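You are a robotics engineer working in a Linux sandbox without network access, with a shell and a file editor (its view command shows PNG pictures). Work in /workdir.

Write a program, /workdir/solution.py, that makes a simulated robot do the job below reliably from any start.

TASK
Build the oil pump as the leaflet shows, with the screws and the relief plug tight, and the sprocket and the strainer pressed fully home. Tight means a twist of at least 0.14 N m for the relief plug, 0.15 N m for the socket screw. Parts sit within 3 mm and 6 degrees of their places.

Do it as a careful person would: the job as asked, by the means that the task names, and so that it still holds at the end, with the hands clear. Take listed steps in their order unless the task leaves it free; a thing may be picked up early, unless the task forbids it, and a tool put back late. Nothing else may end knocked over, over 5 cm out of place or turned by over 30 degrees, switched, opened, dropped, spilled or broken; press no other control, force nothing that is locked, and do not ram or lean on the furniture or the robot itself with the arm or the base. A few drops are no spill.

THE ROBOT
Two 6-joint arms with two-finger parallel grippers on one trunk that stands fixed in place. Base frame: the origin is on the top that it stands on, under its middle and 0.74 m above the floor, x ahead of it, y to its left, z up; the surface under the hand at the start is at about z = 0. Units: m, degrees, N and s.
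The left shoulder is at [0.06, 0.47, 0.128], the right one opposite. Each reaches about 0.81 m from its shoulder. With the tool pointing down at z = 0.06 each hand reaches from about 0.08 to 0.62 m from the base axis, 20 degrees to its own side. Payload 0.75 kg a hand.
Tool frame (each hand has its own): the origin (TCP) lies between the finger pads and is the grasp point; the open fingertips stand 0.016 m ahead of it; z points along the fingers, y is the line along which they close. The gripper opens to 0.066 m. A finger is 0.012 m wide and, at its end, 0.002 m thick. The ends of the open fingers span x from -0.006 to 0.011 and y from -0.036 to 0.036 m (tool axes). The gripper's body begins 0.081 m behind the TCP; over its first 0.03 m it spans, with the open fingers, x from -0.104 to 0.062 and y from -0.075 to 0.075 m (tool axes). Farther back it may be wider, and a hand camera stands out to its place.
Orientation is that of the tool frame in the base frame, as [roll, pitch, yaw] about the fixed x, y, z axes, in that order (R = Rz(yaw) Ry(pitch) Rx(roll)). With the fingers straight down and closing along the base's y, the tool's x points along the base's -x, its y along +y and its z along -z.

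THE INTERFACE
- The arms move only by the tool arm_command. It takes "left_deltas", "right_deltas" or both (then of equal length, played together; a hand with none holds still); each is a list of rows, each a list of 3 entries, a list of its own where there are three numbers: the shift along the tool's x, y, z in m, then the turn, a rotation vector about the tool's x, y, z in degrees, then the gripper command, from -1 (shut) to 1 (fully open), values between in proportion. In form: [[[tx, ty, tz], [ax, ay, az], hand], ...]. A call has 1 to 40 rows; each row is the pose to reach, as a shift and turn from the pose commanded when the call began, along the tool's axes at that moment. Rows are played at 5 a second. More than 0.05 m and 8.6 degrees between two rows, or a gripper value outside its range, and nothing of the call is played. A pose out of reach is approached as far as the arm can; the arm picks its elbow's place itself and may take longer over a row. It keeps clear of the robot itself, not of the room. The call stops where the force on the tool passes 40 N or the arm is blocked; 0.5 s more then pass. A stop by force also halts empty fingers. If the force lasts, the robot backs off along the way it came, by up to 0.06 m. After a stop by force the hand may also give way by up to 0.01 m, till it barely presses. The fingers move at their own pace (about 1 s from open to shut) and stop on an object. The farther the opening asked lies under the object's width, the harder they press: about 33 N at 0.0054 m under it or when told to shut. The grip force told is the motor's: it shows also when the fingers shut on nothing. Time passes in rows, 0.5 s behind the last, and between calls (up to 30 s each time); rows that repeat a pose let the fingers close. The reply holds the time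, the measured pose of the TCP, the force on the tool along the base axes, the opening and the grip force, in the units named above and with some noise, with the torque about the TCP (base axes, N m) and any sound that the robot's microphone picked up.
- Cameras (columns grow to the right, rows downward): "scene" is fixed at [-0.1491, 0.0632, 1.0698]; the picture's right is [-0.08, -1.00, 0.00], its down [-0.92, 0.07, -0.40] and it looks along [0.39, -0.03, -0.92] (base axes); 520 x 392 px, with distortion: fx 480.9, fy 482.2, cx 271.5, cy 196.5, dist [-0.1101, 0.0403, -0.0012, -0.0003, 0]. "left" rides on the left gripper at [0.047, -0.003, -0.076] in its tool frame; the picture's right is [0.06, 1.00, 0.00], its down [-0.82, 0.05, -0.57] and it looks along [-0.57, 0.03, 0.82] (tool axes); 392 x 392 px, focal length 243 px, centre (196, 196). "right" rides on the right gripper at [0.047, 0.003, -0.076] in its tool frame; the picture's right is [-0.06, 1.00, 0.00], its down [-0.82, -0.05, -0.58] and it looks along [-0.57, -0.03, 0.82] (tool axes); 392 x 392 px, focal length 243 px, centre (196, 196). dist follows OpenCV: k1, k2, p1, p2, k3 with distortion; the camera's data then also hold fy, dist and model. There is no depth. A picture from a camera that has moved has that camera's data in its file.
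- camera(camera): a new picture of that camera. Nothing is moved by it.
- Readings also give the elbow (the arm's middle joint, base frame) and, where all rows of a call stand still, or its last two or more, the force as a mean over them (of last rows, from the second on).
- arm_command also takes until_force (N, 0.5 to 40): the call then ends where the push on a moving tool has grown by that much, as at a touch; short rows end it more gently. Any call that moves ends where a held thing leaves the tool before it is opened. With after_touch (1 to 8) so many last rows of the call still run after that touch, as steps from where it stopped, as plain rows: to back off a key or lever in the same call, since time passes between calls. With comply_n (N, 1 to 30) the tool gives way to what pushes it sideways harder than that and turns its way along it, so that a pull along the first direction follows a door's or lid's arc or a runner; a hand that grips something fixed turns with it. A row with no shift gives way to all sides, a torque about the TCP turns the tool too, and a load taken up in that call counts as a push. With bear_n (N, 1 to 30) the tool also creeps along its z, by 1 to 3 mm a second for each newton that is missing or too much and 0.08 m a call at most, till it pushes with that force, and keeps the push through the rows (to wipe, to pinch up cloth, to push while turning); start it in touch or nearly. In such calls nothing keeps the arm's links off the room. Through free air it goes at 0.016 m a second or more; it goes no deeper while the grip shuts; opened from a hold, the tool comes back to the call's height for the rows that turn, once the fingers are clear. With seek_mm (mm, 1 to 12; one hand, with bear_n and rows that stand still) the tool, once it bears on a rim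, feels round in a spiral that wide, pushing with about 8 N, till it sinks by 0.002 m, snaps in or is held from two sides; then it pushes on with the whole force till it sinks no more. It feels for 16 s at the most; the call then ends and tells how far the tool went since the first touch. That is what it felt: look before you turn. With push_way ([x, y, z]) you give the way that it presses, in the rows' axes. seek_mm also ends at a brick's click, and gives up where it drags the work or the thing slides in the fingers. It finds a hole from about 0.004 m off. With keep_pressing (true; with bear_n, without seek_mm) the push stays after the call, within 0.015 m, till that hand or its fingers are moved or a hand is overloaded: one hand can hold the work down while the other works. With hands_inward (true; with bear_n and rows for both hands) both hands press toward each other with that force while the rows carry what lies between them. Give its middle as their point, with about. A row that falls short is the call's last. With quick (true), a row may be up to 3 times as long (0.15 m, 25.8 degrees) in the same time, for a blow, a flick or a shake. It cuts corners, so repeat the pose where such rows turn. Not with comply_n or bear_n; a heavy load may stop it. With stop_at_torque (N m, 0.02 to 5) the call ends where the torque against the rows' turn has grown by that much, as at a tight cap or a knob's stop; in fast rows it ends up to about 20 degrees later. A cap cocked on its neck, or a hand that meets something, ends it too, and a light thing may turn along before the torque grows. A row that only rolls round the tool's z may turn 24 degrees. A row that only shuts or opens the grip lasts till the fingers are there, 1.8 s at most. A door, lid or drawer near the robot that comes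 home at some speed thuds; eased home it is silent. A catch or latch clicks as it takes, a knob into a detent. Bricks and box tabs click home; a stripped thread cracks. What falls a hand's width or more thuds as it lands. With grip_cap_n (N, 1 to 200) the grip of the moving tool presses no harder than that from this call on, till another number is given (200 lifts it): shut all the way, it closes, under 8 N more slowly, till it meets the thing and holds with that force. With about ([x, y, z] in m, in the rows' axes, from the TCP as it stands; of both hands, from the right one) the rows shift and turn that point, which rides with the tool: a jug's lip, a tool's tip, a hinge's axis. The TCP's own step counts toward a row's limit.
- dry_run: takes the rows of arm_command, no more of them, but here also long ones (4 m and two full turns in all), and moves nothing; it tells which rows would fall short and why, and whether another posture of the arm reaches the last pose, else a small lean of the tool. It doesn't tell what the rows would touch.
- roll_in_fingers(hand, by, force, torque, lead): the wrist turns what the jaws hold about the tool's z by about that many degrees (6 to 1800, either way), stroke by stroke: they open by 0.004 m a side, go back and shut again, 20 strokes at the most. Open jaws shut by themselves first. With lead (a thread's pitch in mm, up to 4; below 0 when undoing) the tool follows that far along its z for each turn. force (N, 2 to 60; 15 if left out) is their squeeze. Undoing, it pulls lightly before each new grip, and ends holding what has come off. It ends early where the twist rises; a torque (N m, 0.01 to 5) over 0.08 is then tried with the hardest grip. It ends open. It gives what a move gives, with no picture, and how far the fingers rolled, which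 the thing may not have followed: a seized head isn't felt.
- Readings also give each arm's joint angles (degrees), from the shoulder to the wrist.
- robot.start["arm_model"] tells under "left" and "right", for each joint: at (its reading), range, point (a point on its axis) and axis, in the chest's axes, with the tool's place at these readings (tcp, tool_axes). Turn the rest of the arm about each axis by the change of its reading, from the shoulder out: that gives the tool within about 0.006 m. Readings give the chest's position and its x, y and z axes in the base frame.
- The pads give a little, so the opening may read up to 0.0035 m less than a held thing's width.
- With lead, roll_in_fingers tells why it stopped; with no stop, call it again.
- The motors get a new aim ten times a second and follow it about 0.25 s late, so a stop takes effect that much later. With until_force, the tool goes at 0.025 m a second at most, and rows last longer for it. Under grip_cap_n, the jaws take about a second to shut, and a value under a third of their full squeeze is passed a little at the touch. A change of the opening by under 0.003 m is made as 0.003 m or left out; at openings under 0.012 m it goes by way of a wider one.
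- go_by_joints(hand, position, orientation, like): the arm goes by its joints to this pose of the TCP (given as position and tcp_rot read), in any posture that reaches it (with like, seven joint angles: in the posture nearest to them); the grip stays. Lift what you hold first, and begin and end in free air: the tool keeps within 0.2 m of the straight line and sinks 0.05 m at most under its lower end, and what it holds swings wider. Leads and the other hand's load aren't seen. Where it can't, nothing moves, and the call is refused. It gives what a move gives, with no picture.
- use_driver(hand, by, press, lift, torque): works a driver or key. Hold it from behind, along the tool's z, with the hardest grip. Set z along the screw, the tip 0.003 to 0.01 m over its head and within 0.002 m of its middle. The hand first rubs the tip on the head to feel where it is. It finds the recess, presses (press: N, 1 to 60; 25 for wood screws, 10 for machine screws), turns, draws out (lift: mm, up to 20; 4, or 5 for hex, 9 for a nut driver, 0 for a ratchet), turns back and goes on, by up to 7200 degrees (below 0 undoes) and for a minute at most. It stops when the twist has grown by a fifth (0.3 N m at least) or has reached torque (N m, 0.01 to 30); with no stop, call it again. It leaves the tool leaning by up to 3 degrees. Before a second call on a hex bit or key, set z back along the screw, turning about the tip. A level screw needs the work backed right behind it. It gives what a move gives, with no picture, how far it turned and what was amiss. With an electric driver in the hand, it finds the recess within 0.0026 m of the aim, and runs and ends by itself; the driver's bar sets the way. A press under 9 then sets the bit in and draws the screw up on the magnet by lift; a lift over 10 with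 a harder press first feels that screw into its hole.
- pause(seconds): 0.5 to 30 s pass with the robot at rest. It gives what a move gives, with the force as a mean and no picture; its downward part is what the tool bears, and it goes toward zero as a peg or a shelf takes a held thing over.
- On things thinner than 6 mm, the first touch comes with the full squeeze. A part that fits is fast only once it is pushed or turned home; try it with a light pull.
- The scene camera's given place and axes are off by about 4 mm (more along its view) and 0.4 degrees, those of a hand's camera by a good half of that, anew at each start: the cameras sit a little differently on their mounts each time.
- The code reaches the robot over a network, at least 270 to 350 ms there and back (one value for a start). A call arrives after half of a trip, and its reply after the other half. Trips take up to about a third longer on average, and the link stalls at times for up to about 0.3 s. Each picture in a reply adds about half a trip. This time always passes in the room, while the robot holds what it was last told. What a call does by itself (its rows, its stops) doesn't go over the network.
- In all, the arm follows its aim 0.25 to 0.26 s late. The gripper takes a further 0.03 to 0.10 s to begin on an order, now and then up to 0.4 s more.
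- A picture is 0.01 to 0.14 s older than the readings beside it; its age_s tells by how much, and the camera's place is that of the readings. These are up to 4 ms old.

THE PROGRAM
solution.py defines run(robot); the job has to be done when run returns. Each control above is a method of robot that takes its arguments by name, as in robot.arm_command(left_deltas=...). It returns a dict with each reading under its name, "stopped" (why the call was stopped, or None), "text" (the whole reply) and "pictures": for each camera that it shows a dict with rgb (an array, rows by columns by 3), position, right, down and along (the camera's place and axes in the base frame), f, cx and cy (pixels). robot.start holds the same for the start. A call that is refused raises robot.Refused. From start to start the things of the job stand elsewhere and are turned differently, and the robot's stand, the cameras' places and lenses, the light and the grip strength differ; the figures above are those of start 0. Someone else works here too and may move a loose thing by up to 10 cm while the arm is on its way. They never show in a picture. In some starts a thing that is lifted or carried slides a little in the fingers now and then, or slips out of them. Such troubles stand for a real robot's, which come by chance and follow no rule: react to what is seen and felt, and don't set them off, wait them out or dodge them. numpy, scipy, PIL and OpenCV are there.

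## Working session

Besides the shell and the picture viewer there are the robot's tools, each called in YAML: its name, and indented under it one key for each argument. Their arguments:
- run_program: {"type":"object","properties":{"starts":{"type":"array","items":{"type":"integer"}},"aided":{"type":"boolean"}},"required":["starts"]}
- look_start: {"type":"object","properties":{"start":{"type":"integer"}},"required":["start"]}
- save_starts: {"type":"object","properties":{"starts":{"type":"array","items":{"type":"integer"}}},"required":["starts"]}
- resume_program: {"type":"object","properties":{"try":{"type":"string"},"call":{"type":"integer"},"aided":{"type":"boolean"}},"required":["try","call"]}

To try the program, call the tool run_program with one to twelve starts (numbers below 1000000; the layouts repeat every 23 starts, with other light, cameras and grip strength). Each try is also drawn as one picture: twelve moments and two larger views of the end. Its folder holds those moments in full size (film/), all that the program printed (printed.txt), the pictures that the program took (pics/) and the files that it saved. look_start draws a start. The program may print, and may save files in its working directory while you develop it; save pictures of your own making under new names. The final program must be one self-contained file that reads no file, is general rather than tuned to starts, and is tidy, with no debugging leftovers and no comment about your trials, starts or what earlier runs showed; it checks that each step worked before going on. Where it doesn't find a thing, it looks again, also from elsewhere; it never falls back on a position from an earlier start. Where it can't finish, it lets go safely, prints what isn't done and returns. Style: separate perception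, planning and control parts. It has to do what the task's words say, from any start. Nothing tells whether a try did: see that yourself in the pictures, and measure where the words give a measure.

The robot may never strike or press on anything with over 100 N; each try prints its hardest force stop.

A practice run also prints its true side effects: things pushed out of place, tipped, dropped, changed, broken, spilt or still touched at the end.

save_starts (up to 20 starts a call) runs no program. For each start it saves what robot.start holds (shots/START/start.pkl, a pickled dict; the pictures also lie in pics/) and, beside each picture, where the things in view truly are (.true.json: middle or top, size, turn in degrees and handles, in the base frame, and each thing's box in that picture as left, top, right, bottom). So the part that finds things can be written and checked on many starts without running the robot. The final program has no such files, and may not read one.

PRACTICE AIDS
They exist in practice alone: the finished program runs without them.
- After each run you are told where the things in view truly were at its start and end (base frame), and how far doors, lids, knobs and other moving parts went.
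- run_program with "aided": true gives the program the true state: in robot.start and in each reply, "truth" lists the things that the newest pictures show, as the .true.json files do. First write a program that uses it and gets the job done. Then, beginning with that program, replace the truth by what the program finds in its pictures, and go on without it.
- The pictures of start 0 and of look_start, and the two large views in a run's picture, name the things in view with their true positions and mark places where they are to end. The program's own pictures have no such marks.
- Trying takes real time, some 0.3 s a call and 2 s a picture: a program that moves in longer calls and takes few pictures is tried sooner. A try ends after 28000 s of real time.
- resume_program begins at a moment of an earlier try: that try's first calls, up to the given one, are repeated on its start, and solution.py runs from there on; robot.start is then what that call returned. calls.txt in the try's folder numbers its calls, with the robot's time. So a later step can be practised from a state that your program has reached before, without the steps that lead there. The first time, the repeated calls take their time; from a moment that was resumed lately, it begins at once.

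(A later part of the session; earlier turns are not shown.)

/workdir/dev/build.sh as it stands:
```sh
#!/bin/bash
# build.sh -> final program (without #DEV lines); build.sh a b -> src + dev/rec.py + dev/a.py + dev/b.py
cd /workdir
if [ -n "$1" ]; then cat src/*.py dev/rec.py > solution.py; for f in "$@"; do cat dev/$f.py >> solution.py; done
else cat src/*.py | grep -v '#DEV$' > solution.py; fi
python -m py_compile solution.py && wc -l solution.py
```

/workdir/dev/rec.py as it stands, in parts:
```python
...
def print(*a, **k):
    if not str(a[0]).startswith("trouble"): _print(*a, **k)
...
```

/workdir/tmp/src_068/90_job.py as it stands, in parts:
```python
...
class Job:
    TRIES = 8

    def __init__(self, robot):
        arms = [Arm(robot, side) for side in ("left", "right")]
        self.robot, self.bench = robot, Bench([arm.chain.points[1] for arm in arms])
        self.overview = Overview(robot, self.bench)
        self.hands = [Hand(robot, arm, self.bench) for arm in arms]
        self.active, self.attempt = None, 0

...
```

```bash
cd /workdir && sed -i 's/    TRIES = 8/    TRIES = 10/' src/90_job.py && dev/build.sh && python dev/lint.py; awk 'length>126' solution.py | wc -l; grep -n "DEV\|log(\|dev_\|truth" solution.py | head; diff solution.py tmp/solution_068.py; cp solution.py tmp/solution_072.py; rm -rf tmp/src_072; cp -r src tmp/src_072; python -c "import solution; print('import ok')"
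```

```text
2671 solution.py
attributes never read set()
globals used once []
survey ok after 5 calls [249.  98.]
0
1017:    red, green, blue = np.moveaxis(np.log(view.smooth + 12), 2, 0)
933,936c933,934
<     if not len(places):
<         return []
< 
<     def fitted(start):
---
>     rests, found = [flat_pose(0, 0, 0, turn) for turn in turns], []
>     for start in likely_poses([(view, camera)], shape, places, rests, grain, count) if len(places) else []:
939,946c937,938
<         return fit.count() / max(fit.expected["sought"], 0.35 * len(shape.samples)), fit.pose_of(thing)
< 
<     starts = likely_poses([(view, camera)], shape, places, [flat_pose(0, 0, 0, turn) for turn in turns], grain, count)
<     best, *others = sorted(map(fitted, starts), key=lambda item: -item[0])
<     if 0 < span < 2 * step:  # teeth that are finer than the search may have settled out of step
<         again = [fitted(best[1] @ flat_pose(0, 0, 0, span * k / 3)) for k in (-1, 0, 1)]
<         best = max(best, *again, key=lambda item: item[0])
<     return [best, *others]
---
>         found.append((fit.count() / max(fit.expected["sought"], 0.35 * len(shape.samples)), fit.pose_of(thing)))
>     return sorted(found, key=lambda item: -item[0])
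2446c2438
<     TRIES = 10
---
>     TRIES = 8
import ok
```

run_program:
  starts: [182,183,184,185,186,187,188,212,190,191,215,287]

```text
start 182: the program ran to its end; ended at 2021 s after 990 calls; force stops 0; side effects: none; picture: runs/072_start182/film.png
truly, at the start (base frame, m): idler pin middle [0.3, 0.295, 0.023], turned -90.0 degrees; drive gear middle [0.3, 0.349, 0.05], turned -90.0 degrees; idler gear middle [0.093, 0.348, 0.012], turned -93.0 degrees; relief piston middle [0.275, -0.104, 0.015], turned -90.0 degrees; relief spring middle [0.275, -0.14, 0.015], turned -90.0 degrees; pump cover middle [0.375, 0.487, 0.014], turned -65.0 degrees; shaft seal middle [0.135, -0.284, 0.005], turned -65.0 degrees; relief plug middle [0.225, -0.178, 0.019], turned -90.0 degrees; chain sprocket middle [0.26, -0.312, 0.009], turned -84.0 degrees; oil strainer middle [0.21, 0.35, 0.044], turned -90.0 degrees; socket screw middle [0.207, -0.14, 0.018], turned -90.0 degrees; socket screw middle [0.207, -0.104, 0.018], turned -90.0 degrees; socket screw middle [0.241, -0.14, 0.018], turned -90.0 degrees; socket screw middle [0.241, -0.104, 0.018], turned -90.0 degrees; leaflet middle [0.492, 0.181, 0.133], turned -94.0 degrees; hex key middle [0.307, -0.178, 0.07], turned -90.0 degrees
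truly, at the end (base frame, m): drive gear middle [0.255, 0.111, 0.06], turned -118.0 degrees; pump cover middle [0.255, 0.095, 0.066], turned -90.0 degrees; relief plug middle [0.255, 0.017, 0.068], turned -45.0 degrees; chain sprocket middle [0.255, 0.111, 0.098], turned 145.0 degrees; oil strainer middle [0.255, 0.173, 0.078], turned -105.0 degrees; socket screw middle [0.226, 0.14, 0.056], turned -31.0 degrees; socket screw middle [0.284, 0.05, 0.056], turned 70.0 degrees; socket screw middle [0.226, 0.05, 0.056], turned 178.0 degrees; hex key middle [0.307, -0.178, 0.07], turned -90.0 degrees; leaflet middle [0.492, 0.181, 0.133], turned -94.0 degrees
The relief plug is tightened with 0.38 N m.
The screw 1 is tightened with 0.32 N m.
The screw 2 is tightened with 0.28 N m.
The screw 3 is tightened with 0.28 N m.
The screw 4 is tightened with 0.28 N m.
The oil pump is built.

start 183: the program ran to its end; ended at 2012 s after 977 calls; force stops 0; side effects: none; picture: runs/072_start183/film.png
truly, at the start (base frame, m): idler pin middle [0.3, 0.295, 0.023], turned -90.0 degrees; drive gear middle [0.3, 0.349, 0.05], turned -90.0 degrees; relief piston middle [0.275, -0.104, 0.015], turned -90.0 degrees; relief spring middle [0.275, -0.14, 0.015], turned -90.0 degrees; pump cover middle [0.407, 0.446, 0.014], turned -112.0 degrees; shaft seal middle [0.141, -0.193, 0.005], turned -57.0 degrees; relief plug middle [0.225, -0.178, 0.019], turned -90.0 degrees; chain sprocket middle [0.316, -0.288, 0.009], turned -73.0 degrees; oil strainer middle [0.21, 0.35, 0.044], turned -90.0 degrees; socket screw middle [0.207, -0.14, 0.018], turned -90.0 degrees; socket screw middle [0.207, -0.104, 0.018], turned -90.0 degrees; socket screw middle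 [0.241, -0.14, 0.018], turned -90.0 degrees; socket screw middle [0.241, -0.104, 0.018], turned -90.0 degrees; hex key middle [0.307, -0.178, 0.07], turned -90.0 degrees; leaflet middle [0.511, 0.006, 0.133], turned -82.0 degrees
truly, at the end (base frame, m): drive gear middle [0.255, 0.11, 0.06], turned -118.0 degrees; pump cover middle [0.255, 0.095, 0.066], turned -90.0 degrees; relief plug middle [0.255, 0.017, 0.068], turned 66.0 degrees; chain sprocket middle [0.255, 0.111, 0.098], turned -125.0 degrees; oil strainer middle [0.255, 0.173, 0.078], turned -105.0 degrees; socket screw middle [0.226, 0.14, 0.056], turned -29.0 degrees; socket screw middle [0.284, 0.14, 0.056], turned 57.0 degrees; socket screw middle [0.284, 0.05, 0.056], turned -89.0 degrees; socket screw middle [0.226, 0.05, 0.056], turned 123.0 degrees; hex key middle [0.307, -0.178, 0.07], turned -90.0 degrees
The relief plug is tightened with 0.28 N m.
trouble: the fingers don't get round the screw 2
The screw 1 is tightened with 0.30 N m.
The screw 2 is tightened with 0.28 N m.
The screw 3 is tightened with 0.27 N m.
The screw 4 is tightened with 0.27 N m.
The oil pump is built.

start 184: the program ran to its end; ended at 2378 s after 1080 calls; force stops 0; side effects: none; picture: runs/072_start184/film.png
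truly, at the start (base frame, m): drive gear middle [0.3, 0.349, 0.05], turned -90.0 degrees; idler gear middle [0.292, 0.488, 0.012], turned -108.0 degrees; relief piston middle [0.275, -0.104, 0.015], turned -90.0 degrees; relief spring middle [0.275, -0.14, 0.015], turned -90.0 degrees; pump cover middle [0.413, 0.411, 0.014], turned -54.0 degrees; shaft seal middle [0.222, -0.25, 0.005], turned -102.0 degrees; relief plug middle [0.225, -0.178, 0.019], turned -90.0 degrees; chain sprocket middle [0.246, -0.318, 0.009], turned -109.0 degrees; oil strainer middle [0.21, 0.35, 0.044], turned -90.0 degrees; socket screw middle [0.207, -0.14, 0.018], turned -90.0 degrees; socket screw middle [0.207, -0.104, 0.018], turned -90.0 degrees; socket screw middle [0.241, -0.14, 0.018], turned -90.0 degrees; socket screw middle [0.241, -0.104, 0.018], turned -90.0 degrees; hex key middle [0.307, -0.178, 0.07], turned -90.0 degrees; leaflet middle [0.507, -0.025, 0.133], turned -71.0 degrees
truly, at the end (base frame, m): drive gear middle [0.255, 0.111, 0.06], turned -120.0 degrees; pump cover middle [0.255, 0.095, 0.066], turned -90.0 degrees; relief plug middle [0.255, 0.017, 0.068], turned -153.0 degrees; chain sprocket middle [0.255, 0.111, 0.098], turned 110.0 degrees; oil strainer middle [0.255, 0.173, 0.078], turned -105.0 degrees; socket screw middle [0.226, 0.14, 0.056], turned 19.0 degrees; socket screw middle [0.284, 0.05, 0.056], turned -65.0 degrees; hex key middle [0.307, -0.178, 0.07], turned -90.0 degrees
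The relief plug is tightened with 0.43 N m.
trouble: the left arm was stopped: stopped in row 22 (left hand): the held thing left the tool; the commanded pose is now the measured one
trouble: the fingers have missed the cover
trouble: the fingers have missed the cover
trouble: the fingers have missed the cover
The screw 1 is tightened with 0.28 N m.
The screw 2 is tightened with 0.25 N m.
The screw 3 is tightened with 0.28 N m.
The screw 4 is tightened with 0.30 N m.
The oil pump is built.

start 185: the program ran to its end; ended at 1965 s after 956 calls; force stops 0; side effects: none; picture: runs/072_start185/film.png
truly, at the start (base frame, m): idler pin middle [0.3, 0.295, 0.023], turned -90.0 degrees; drive gear middle [0.3, 0.349, 0.05], turned -90.0 degrees; relief piston middle [0.275, -0.104, 0.015], turned -90.0 degrees; relief spring middle [0.275, -0.14, 0.015], turned -90.0 degrees; pump cover middle [0.349, 0.493, 0.014], turned -82.0 degrees; shaft seal middle [0.087, -0.115, 0.005], turned -97.0 degrees; relief plug middle [0.225, -0.178, 0.019], turned -90.0 degrees; chain sprocket middle [0.249, -0.295, 0.009], turned -56.0 degrees; oil strainer middle [0.21, 0.35, 0.044], turned -90.0 degrees; socket screw middle [0.207, -0.14, 0.018], turned -90.0 degrees; socket screw middle [0.207, -0.104, 0.018], turned -90.0 degrees; socket screw middle [0.241, -0.14, 0.018], turned -90.0 degrees; socket screw middle [0.241, -0.104, 0.018], turned -90.0 degrees; hex key middle [0.307, -0.178, 0.07], turned -90.0 degrees; leaflet middle [0.491, 0.159, 0.133], turned -75.0 degrees
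truly, at the end (base frame, m): drive gear middle [0.255, 0.111, 0.06], turned -121.0 degrees; pump cover middle [0.255, 0.095, 0.066], turned -89.0 degrees; relief plug middle [0.255, 0.017, 0.068], turned 62.0 degrees; chain sprocket middle [0.255, 0.111, 0.098], turned -165.0 degrees; oil strainer middle [0.255, 0.173, 0.078], turned -105.0 degrees; socket screw middle [0.226, 0.14, 0.056], turned -37.0 degrees; socket screw middle [0.284, 0.05, 0.056], turned 40.0 degrees; socket screw middle [0.226, 0.05, 0.056], turned 178.0 degrees; hex key middle [0.307, -0.178, 0.07], turned -90.0 degrees; leaflet middle [0.491, 0.159, 0.133], turned -75.0 degrees
The relief plug is tightened with 0.25 N m.
The screw 1 is tightened with 0.29 N m.
The screw 2 is tightened with 0.25 N m.
The screw 3 is tightened with 0.25 N m.
The screw 4 is tightened with 0.29 N m.
trouble: the fingers don't get round the shaft seal
The oil pump is built.

start 186: the program ran to its end; ended at 2025 s after 1024 calls; force stops 0; side effects: none; picture: runs/072_start186/film.png
truly, at the start (base frame, m): idler pin middle [0.3, 0.295, 0.023], turned -90.0 degrees; drive gear middle [0.3, 0.349, 0.05], turned -90.0 degrees; idler gear middle [0.097, 0.317, 0.012], turned -60.0 degrees; relief piston middle [0.275, -0.104, 0.015], turned -90.0 degrees; relief spring middle [0.275, -0.14, 0.015], turned -90.0 degrees; pump cover middle [0.366, 0.489, 0.014], turned -73.0 degrees; shaft seal middle [0.067, -0.157, 0.005], turned -54.0 degrees; relief plug middle [0.225, -0.178, 0.019], turned -90.0 degrees; chain sprocket middle [0.252, -0.278, 0.009], turned -72.0 degrees; oil strainer middle [0.21, 0.35, 0.044], turned -90.0 degrees; socket screw middle [0.207, -0.14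, 0.018], turned -90.0 degrees; socket screw middle [0.207, -0.104, 0.018], turned -90.0 degrees; socket screw middle [0.241, -0.14, 0.018], turned -90.0 degrees; socket screw middle [0.241, -0.104, 0.018], turned -90.0 degrees; hex key middle [0.307, -0.178, 0.07], turned -90.0 degrees; leaflet middle [0.499, 0.108, 0.133], turned -83.0 degrees
truly, at the end (base frame, m): drive gear middle [0.255, 0.111, 0.06], turned -117.0 degrees; pump cover middle [0.255, 0.095, 0.066], turned -90.0 degrees; relief plug middle [0.255, 0.017, 0.068], turned -149.0 degrees; chain sprocket middle [0.255, 0.111, 0.098], turned -95.0 degrees; oil strainer middle [0.255, 0.173, 0.078], turned -105.0 degrees; socket screw middle [0.226, 0.14, 0.056], turned -17.0 degrees; socket screw middle [0.284, 0.05, 0.056], turned -71.0 degrees; socket screw middle [0.226, 0.05, 0.056], turned 156.0 degrees; hex key middle [0.307, -0.178, 0.07], turned -90.0 degrees; leaflet middle [0.499, 0.108, 0.133], turned -83.0 degrees
The relief plug is tightened with 0.41 N m.
The screw 1 is tightened with 0.32 N m.
The screw 2 is tightened with 0.27 N m.
The screw 3 is tightened with 0.28 N m.
The screw 4 is tightened with 0.30 N m.
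The oil pump is built.

start 187: the program ran to its end; ended at 1859 s after 909 calls; force stops 0; side effects: none; picture: runs/072_start187/film.png
truly, at the start (base frame, m): drive gear middle [0.25, 0.349, 0.05], turned -90.0 degrees; idler gear middle [0.219, 0.475, 0.012], turned -54.0 degrees; relief piston middle [0.225, -0.104, 0.015], turned -90.0 degrees; relief spring middle [0.225, -0.14, 0.015], turned -90.0 degrees; pump cover middle [0.338, 0.475, 0.014], turned -105.0 degrees; shaft seal middle [0.082, -0.259, 0.005], turned -81.0 degrees; relief plug middle [0.175, -0.178, 0.019], turned -90.0 degrees; chain sprocket middle [0.243, -0.317, 0.009], turned -93.0 degrees; oil strainer middle [0.16, 0.35, 0.044], turned -90.0 degrees; socket screw middle [0.157, -0.14, 0.018], turned -90.0 degrees; socket screw middle [0.157, -0.104, 0.018], turned -90.0 degrees; socket screw middle [0.191, -0.14, 0.018], turned -90.0 degrees; socket screw middle [0.191, -0.104, 0.018], turned -90.0 degrees; leaflet middle [0.405, 0.022, 0.133], turned -88.0 degrees; hex key middle [0.257, -0.178, 0.07], turned -90.0 degrees
truly, at the end (base frame, m): drive gear middle [0.205, 0.111, 0.06], turned -119.0 degrees; pump cover middle [0.205, 0.095, 0.066], turned -90.0 degrees; dowel middle [0.236, 0.079, 0.053], turned -113.0 degrees; relief plug middle [0.205, 0.017, 0.068], turned 102.0 degrees; chain sprocket middle [0.205, 0.111, 0.098], turned -160.0 degrees; oil strainer middle [0.205, 0.173, 0.078], turned -105.0 degrees; socket screw middle [0.176, 0.14, 0.056], turned 82.0 degrees; socket screw middle [0.234, 0.14, 0.056], turned 98.0 degrees; socket screw middle [0.234, 0.05, 0.056], turned -55.0 degrees; socket screw middle [0.176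, 0.05, 0.056], turned -139.0 degrees; hex key middle [0.257, -0.178, 0.07], turned -90.0 degrees; leaflet middle [0.405, 0.022, 0.133], turned -88.0 degrees
The relief plug is tightened with 0.37 N m.
The screw 1 is tightened with 0.32 N m.
The screw 2 is tightened with 0.28 N m.
The screw 3 is tightened with 0.28 N m.
The screw 4 is tightened with 0.25 N m.
The oil pump is built.

start 188: the program ran to its end; ended at 1883 s after 919 calls; force stops 0; side effects: none; picture: runs/072_start188/film.png
truly, at the start (base frame, m): idler pin middle [0.3, 0.295, 0.023], turned -90.0 degrees; drive gear middle [0.3, 0.349, 0.05], turned -90.0 degrees; relief piston middle [0.275, -0.104, 0.015], turned -90.0 degrees; relief spring middle [0.275, -0.14, 0.015], turned -90.0 degrees; pump cover middle [0.418, 0.444, 0.014], turned -73.0 degrees; shaft seal middle [0.094, -0.134, 0.005], turned -90.0 degrees; relief plug middle [0.225, -0.178, 0.019], turned -90.0 degrees; chain sprocket middle [0.296, -0.305, 0.009], turned -80.0 degrees; oil strainer middle [0.21, 0.35, 0.044], turned -90.0 degrees; socket screw middle [0.207, -0.14, 0.018], turned -90.0 degrees; socket screw middle [0.207, -0.104, 0.018], turned -90.0 degrees; socket screw middle [0.241, -0.14, 0.018], turned -90.0 degrees; socket screw middle [0.241, -0.104, 0.018], turned -90.0 degrees; hex key middle [0.307, -0.178, 0.07], turned -90.0 degrees; leaflet middle [0.472, 0.058, 0.133], turned -80.0 degrees
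truly, at the end (base frame, m): drive gear middle [0.255, 0.111, 0.06], turned -119.0 degrees; pump cover middle [0.255, 0.095, 0.066], turned -90.0 degrees; relief plug middle [0.255, 0.017, 0.068], turned 47.0 degrees; chain sprocket middle [0.255, 0.111, 0.098], turned -141.0 degrees; oil strainer middle [0.255, 0.173, 0.078], turned -105.0 degrees; socket screw middle [0.226, 0.14, 0.056], turned -11.0 degrees; socket screw middle [0.284, 0.05, 0.056], turned -65.0 degrees; socket screw middle [0.226, 0.05, 0.056], turned -131.0 degrees; hex key middle [0.307, -0.178, 0.07], turned -90.0 degrees; leaflet middle [0.472, 0.058, 0.133], turned -80.0 degrees
The relief plug is tightened with 0.31 N m.
The screw 1 is tightened with 0.25 N m.
The screw 2 is tightened with 0.27 N m.
The screw 3 is tightened with 0.28 N m.
The screw 4 is tightened with 0.33 N m.
The oil pump is built.

start 212: the program ran to its end; ended at 2005 s after 942 calls; force stops 0; side effects: none; picture: runs/072_start212/film.png
truly, at the start (base frame, m): idler pin middle [0.25, 0.245, 0.023], turned -90.0 degrees; drive gear middle [0.25, 0.299, 0.05], turned -90.0 degrees; idler gear middle [0.06, 0.337, 0.012], turned -66.0 degrees; relief piston middle [0.225, -0.154, 0.015], turned -90.0 degrees; relief spring middle [0.225, -0.19, 0.015], turned -90.0 degrees; pump cover middle [0.333, 0.437, 0.014], turned -97.0 degrees; shaft seal middle [0.008, -0.17, 0.005], turned -128.0 degrees; relief plug middle [0.175, -0.228, 0.019], turned -90.0 degrees; chain sprocket middle [0.251, -0.352, 0.009], turned -124.0 degrees; oil strainer middle [0.16, 0.3, 0.044], turned -90.0 degrees; socket screw middle [0.157, -0.19, 0.018], turned -90.0 degrees; socket screw middle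 [0.157, -0.154, 0.018], turned -90.0 degrees; socket screw middle [0.191, -0.19, 0.018], turned -90.0 degrees; socket screw middle [0.191, -0.154, 0.018], turned -90.0 degrees; hex key middle [0.257, -0.228, 0.07], turned -90.0 degrees; leaflet middle [0.437, 0.118, 0.133], turned -82.0 degrees
truly, at the end (base frame, m): drive gear middle [0.205, 0.061, 0.06], turned -120.0 degrees; pump cover middle [0.205, 0.045, 0.066], turned -90.0 degrees; relief plug middle [0.205, -0.033, 0.068], turned 168.0 degrees; chain sprocket middle [0.205, 0.061, 0.098], turned 90.0 degrees; oil strainer middle [0.205, 0.123, 0.078], turned -90.0 degrees; socket screw middle [0.176, 0.09, 0.056], turned 99.0 degrees; socket screw middle [0.234, 0.0, 0.056], turned -80.0 degrees; socket screw middle [0.176, 0.0, 0.056], turned -142.0 degrees; hex key middle [0.257, -0.228, 0.07], turned -90.0 degrees; leaflet middle [0.437, 0.118, 0.133], turned -82.0 degrees
The relief plug is tightened with 0.38 N m.
The screw 1 is tightened with 0.26 N m.
The screw 2 is tightened with 0.30 N m.
The screw 3 is tightened with 0.27 N m.
The screw 4 is tightened with 0.26 N m.
The oil pump is built.

start 190: the program ran to its end; ended at 1879 s after 960 calls; force stops 0; side effects: none; picture: runs/072_start190/film.png
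truly, at the start (base frame, m): idler pin middle [0.3, 0.295, 0.023], turned -90.0 degrees; drive gear middle [0.3, 0.35, 0.05], turned -90.0 degrees; idler gear middle [0.189, 0.471, 0.012], turned -116.0 degrees; relief piston middle [0.275, -0.104, 0.015], turned -90.0 degrees; relief spring middle [0.275, -0.14, 0.015], turned -90.0 degrees; pump cover middle [0.294, 0.493, 0.014], turned -105.0 degrees; shaft seal middle [0.076, -0.243, 0.005], turned -107.0 degrees; relief plug middle [0.225, -0.178, 0.019], turned -90.0 degrees; chain sprocket middle [0.304, -0.313, 0.009], turned -113.0 degrees; oil strainer middle [0.21, 0.35, 0.044], turned -90.0 degrees; socket screw middle [0.207, -0.14, 0.018], turned -90.0 degrees; socket screw middle [0.207, -0.104, 0.018], turned -90.0 degrees; socket screw middle [0.241, -0.14, 0.018], turned -90.0 degrees; socket screw middle [0.241, -0.104, 0.018], turned -90.0 degrees; hex key middle [0.307, -0.178, 0.07], turned -90.0 degrees; leaflet middle [0.504, 0.2, 0.133], turned -78.0 degrees
truly, at the end (base frame, m): drive gear middle [0.255, 0.111, 0.06], turned -120.0 degrees; pump cover middle [0.255, 0.095, 0.066], turned -90.0 degrees; relief plug middle [0.255, 0.017, 0.068], turned -149.0 degrees; chain sprocket middle [0.255, 0.111, 0.098], turned 170.0 degrees; oil strainer middle [0.255, 0.173, 0.078], turned -105.0 degrees; socket screw middle [0.226, 0.14, 0.056], turned -9.0 degrees; socket screw middle [0.284, 0.05, 0.056], turned 97.0 degrees; socket screw middle [0.226, 0.05, 0.056], turned -156.0 degrees; hex key middle [0.307, -0.178, 0.07], turned -90.0 degrees; leaflet middle [0.504, 0.2, 0.133], turned -78.0 degrees
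The relief plug is tightened with 0.38 N m.
The screw 1 is tightened with 0.28 N m.
The screw 2 is tightened with 0.26 N m.
The screw 3 is tightened with 0.30 N m.
The screw 4 is tightened with 0.25 N m.
The oil pump is built.

start 191: the program ran to its end; ended at 1827 s after 916 calls; force stops 1, the hardest at 40 N; side effects: none; picture: runs/072_start191/film.png
truly, at the start (base frame, m): idler pin middle [0.3, 0.295, 0.023], turned -90.0 degrees; drive gear middle [0.3, 0.35, 0.05], turned -90.0 degrees; idler gear middle [0.08, 0.327, 0.012], turned -55.0 degrees; relief piston middle [0.275, -0.104, 0.015], turned -90.0 degrees; pump cover middle [0.302, 0.455, 0.014], turned -98.0 degrees; shaft seal middle [0.097, -0.188, 0.005], turned -55.0 degrees; relief plug middle [0.225, -0.178, 0.019], turned -90.0 degrees; chain sprocket middle [0.167, -0.313, 0.009], turned -101.0 degrees; oil strainer middle [0.21, 0.35, 0.044], turned -90.0 degrees; hex key middle [0.307, -0.178, 0.07], turned -90.0 degrees; leaflet middle [0.527, 0.109, 0.133], turned -82.0 degrees
truly, at the end (base frame, m): drive gear middle [0.255, 0.111, 0.06], turned -119.0 degrees; pump cover middle [0.255, 0.095, 0.066], turned -90.0 degrees; relief plug middle [0.255, 0.017, 0.068], turned -90.0 degrees; chain sprocket middle [0.255, 0.111, 0.098], turned 50.0 degrees; oil strainer middle [0.255, 0.173, 0.078], turned -120.0 degrees; socket screw middle [0.226, 0.14, 0.056], turned -52.0 degrees; socket screw middle [0.284, 0.05, 0.056], turned 81.0 degrees; hex key middle [0.307, -0.178, 0.07], turned -90.0 degrees; leaflet middle [0.527, 0.109, 0.133], turned -82.0 degrees
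trouble: the left arm was stopped: stopped in row 3 (left hand): the force on the tool passed its limit at 40 N (the readings are from after the stop); the commanded pose is now the measured one
trouble: the fingers don't get round the relief piston
The relief plug is tightened with 0.31 N m.
The screw 1 is tightened with 0.30 N m.
The screw 2 is tightened with 0.31 N m.
The screw 3 is tightened with 0.28 N m.
The screw 4 is tightened with 0.25 N m.
The oil pump is built.

start 215: the program ran to its end; ended at 2132 s after 1069 calls; force stops 0; side effects: none; picture: runs/072_start215/film.png
truly, at the start (base frame, m): idler pin middle [0.25, 0.245, 0.023], turned -90.0 degrees; drive gear middle [0.25, 0.299, 0.05], turned -90.0 degrees; idler gear middle [0.013, 0.303, 0.012], turned -94.0 degrees; pump cover middle [0.257, 0.43, 0.014], turned -87.0 degrees; shaft seal middle [0.016, -0.243, 0.005], turned -68.0 degrees; relief plug middle [0.175, -0.228, 0.019], turned -90.0 degrees; chain sprocket middle [0.069, -0.326, 0.009], turned -73.0 degrees; oil strainer middle [0.16, 0.3, 0.044], turned -90.0 degrees; hex key middle [0.257, -0.228, 0.07], turned -90.0 degrees
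truly, at the end (base frame, m): drive gear middle [0.205, 0.061, 0.06], turned -121.0 degrees; pump cover middle [0.205, 0.045, 0.066], turned -90.0 degrees; dowel middle [0.174, 0.061, 0.053], turned 0.0 degrees; relief plug middle [0.205, -0.033, 0.068], turned -103.0 degrees; chain sprocket middle [0.205, 0.061, 0.098], turned -156.0 degrees; oil strainer middle [0.205, 0.123, 0.078], turned -105.0 degrees; socket screw middle [0.176, 0.09, 0.056], turned 101.0 degrees; socket screw middle [0.234, 0.0, 0.056], turned -81.0 degrees; socket screw middle [0.176, 0.0, 0.056], turned -156.0 degrees; hex key middle [0.257, -0.228, 0.07], turned -90.0 degrees; leaflet middle [0.416, 0.068, 0.133], turned -83.0 degrees
The relief plug is tightened with 0.37 N m.
The screw 1 is tightened with 0.28 N m.
The screw 2 is tightened with 0.26 N m.
The screw 3 is tightened with 0.28 N m.
The screw 4 is tightened with 0.26 N m.
The oil pump is built.

start 287: the program ran to its end; ended at 2067 s after 1065 calls; force stops 0; side effects: none; picture: runs/072_start287/film.png
truly, at the start (base frame, m): idler pin middle [0.25, 0.245, 0.023], turned -90.0 degrees; drive gear middle [0.25, 0.299, 0.05], turned -90.0 degrees; idler gear middle [0.081, 0.341, 0.012], turned -53.0 degrees; relief piston middle [0.225, -0.154, 0.015], turned -90.0 degrees; relief spring middle [0.225, -0.19, 0.015], turned -90.0 degrees; pump cover middle [0.367, 0.373, 0.014], turned -126.0 degrees; shaft seal middle [0.103, -0.206, 0.005], turned -120.0 degrees; relief plug middle [0.175, -0.228, 0.019], turned -90.0 degrees; chain sprocket middle [0.245, -0.343, 0.009], turned -104.0 degrees; oil strainer middle [0.16, 0.3, 0.044], turned -90.0 degrees; socket screw middle [0.157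, -0.19, 0.018], turned -90.0 degrees; socket screw middle [0.157, -0.154, 0.018], turned -90.0 degrees; socket screw middle [0.191, -0.19, 0.018], turned -90.0 degrees; socket screw middle [0.191, -0.154, 0.018], turned -90.0 degrees; leaflet middle [0.46, 0.018, 0.133], turned -106.0 degrees; hex key middle [0.257, -0.228, 0.07], turned -90.0 degrees
truly, at the end (base frame, m): drive gear middle [0.205, 0.061, 0.06], turned -120.0 degrees; pump cover middle [0.205, 0.045, 0.066], turned -90.0 degrees; relief plug middle [0.205, -0.033, 0.068], turned 179.0 degrees; chain sprocket middle [0.205, 0.061, 0.098], turned 110.0 degrees; oil strainer middle [0.205, 0.123, 0.078], turned -91.0 degrees; socket screw middle [0.176, 0.09, 0.056], turned 115.0 degrees; socket screw middle [0.234, 0.0, 0.056], turned -79.0 degrees; socket screw middle [0.176, 0.0, 0.056], turned -124.0 degrees; hex key middle [0.257, -0.228, 0.07], turned -90.0 degrees
The relief plug is tightened with 0.36 N m.
The screw 1 is tightened with 0.25 N m.
The screw 2 is tightened with 0.26 N m.
The screw 3 is tightened with 0.26 N m.
The screw 4 is tightened with 0.31 N m.
The oil pump is built.
```

```bash
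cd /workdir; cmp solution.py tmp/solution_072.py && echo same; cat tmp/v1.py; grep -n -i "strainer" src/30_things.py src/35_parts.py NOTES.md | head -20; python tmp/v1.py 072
```

```text
same
import glob,os,itertools,sys
from PIL import Image,ImageDraw
rows=[]
for d in sorted(glob.glob(f'runs/{sys.argv[1]}_start*')):
    f=sorted(x for x in os.listdir(d+'/pics') if x.endswith('.png') and 'scene' not in x)
    f.sort(key=lambda x:int(x.split('_')[0]))
    g=[list(x) for k,x in itertools.groupby(f,lambda x:x.split('_')[1])]
    rights=[x for x in sum(g[5:],[]) if 'right' in x]
    pick=[g[4][-1],rights[4],rights[9],g[-3][-1],g[-2][-1],g[-1][-1]]
    row=Image.new('RGB',(6*262,230))
    for k,p in enumerate(pick):
        im=Image.open(f'{d}/pics/{p}').convert('RGB').crop((50,10,342,266)).resize((262,230)); ImageDraw.Draw(im).text((3,3),d[-3:]+' '+p,fill=(255,255,0)); row.paste(im,(262*k,0))
    rows.append(row)
for n in range(0,len(rows),6):
    out=Image.new('RGB',(6*262,230*6))
    for k,r in enumerate(rows[n:n+6]): out.paste(r,(0,230*k))
    out.save(f'tmp/v{n//6}.png')
src/30_things.py:6:SHAFT_AT, IDLER_AT, STRAINER_AT, RELIEF_AT = (0, 16), (0, -16), (0, 78), (0, -78)
src/30_things.py:27:    s.edge(lobe, BODY_TOP, BRIGHT, 1).hole(*STRAINER_AT, 8.45, BODY_TOP, 24)
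src/30_things.py:124:def strainer_shape():
src/30_things.py:130:def strainer_marks():
src/30_things.py:131:    s = strainer_shape().wall(0, 0, 25, 69, 79, ANY, 0).ring(0, 0, 8, 53.8, ANY, 0)
src/35_parts.py:81:        Part("strainer", strainer_shape(), ("left", -45, 30, 4), (0, 0, 69), 50, STRAINER_AT, (BODY_TOP,), 38, 38,
src/35_parts.py:82:             (24, 118), push=35, snaps=True, rests=(0, 76, 88, 180), waists=((74, 50), (44, 16)), marks=strainer_marks())]
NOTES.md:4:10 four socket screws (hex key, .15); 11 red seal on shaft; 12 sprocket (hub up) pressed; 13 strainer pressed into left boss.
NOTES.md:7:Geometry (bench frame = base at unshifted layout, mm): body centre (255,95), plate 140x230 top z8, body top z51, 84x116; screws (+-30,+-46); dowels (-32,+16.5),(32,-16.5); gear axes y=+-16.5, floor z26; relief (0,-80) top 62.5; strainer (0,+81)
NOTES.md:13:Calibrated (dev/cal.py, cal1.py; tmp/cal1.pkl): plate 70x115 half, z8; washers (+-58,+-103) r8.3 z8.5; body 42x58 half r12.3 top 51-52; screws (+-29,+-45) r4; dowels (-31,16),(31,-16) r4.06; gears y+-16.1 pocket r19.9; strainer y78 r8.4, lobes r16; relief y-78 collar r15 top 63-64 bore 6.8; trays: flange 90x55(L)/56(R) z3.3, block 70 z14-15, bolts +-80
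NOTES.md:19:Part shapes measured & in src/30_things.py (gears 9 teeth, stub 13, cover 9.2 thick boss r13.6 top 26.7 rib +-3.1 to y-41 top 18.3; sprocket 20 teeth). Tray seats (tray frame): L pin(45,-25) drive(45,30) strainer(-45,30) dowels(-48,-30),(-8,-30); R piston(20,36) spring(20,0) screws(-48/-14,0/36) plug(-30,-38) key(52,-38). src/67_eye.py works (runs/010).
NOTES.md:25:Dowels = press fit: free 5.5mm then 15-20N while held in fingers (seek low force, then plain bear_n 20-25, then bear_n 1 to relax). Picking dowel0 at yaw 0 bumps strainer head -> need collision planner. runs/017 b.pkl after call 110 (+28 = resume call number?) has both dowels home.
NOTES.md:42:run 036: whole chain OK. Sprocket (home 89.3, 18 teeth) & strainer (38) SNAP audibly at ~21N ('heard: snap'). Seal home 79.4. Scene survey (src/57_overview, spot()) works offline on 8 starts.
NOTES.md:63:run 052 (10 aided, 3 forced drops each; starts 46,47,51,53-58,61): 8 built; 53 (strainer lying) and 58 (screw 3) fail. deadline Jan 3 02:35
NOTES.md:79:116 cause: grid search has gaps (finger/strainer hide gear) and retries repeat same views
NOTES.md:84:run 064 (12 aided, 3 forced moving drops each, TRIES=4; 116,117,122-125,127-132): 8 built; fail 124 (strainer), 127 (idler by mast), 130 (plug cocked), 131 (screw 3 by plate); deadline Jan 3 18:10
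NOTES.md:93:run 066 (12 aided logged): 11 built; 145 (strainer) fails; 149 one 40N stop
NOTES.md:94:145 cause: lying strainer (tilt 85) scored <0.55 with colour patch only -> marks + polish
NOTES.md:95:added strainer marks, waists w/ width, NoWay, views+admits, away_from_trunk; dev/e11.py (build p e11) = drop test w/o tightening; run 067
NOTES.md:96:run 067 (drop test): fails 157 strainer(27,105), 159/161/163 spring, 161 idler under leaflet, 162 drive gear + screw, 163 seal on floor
```

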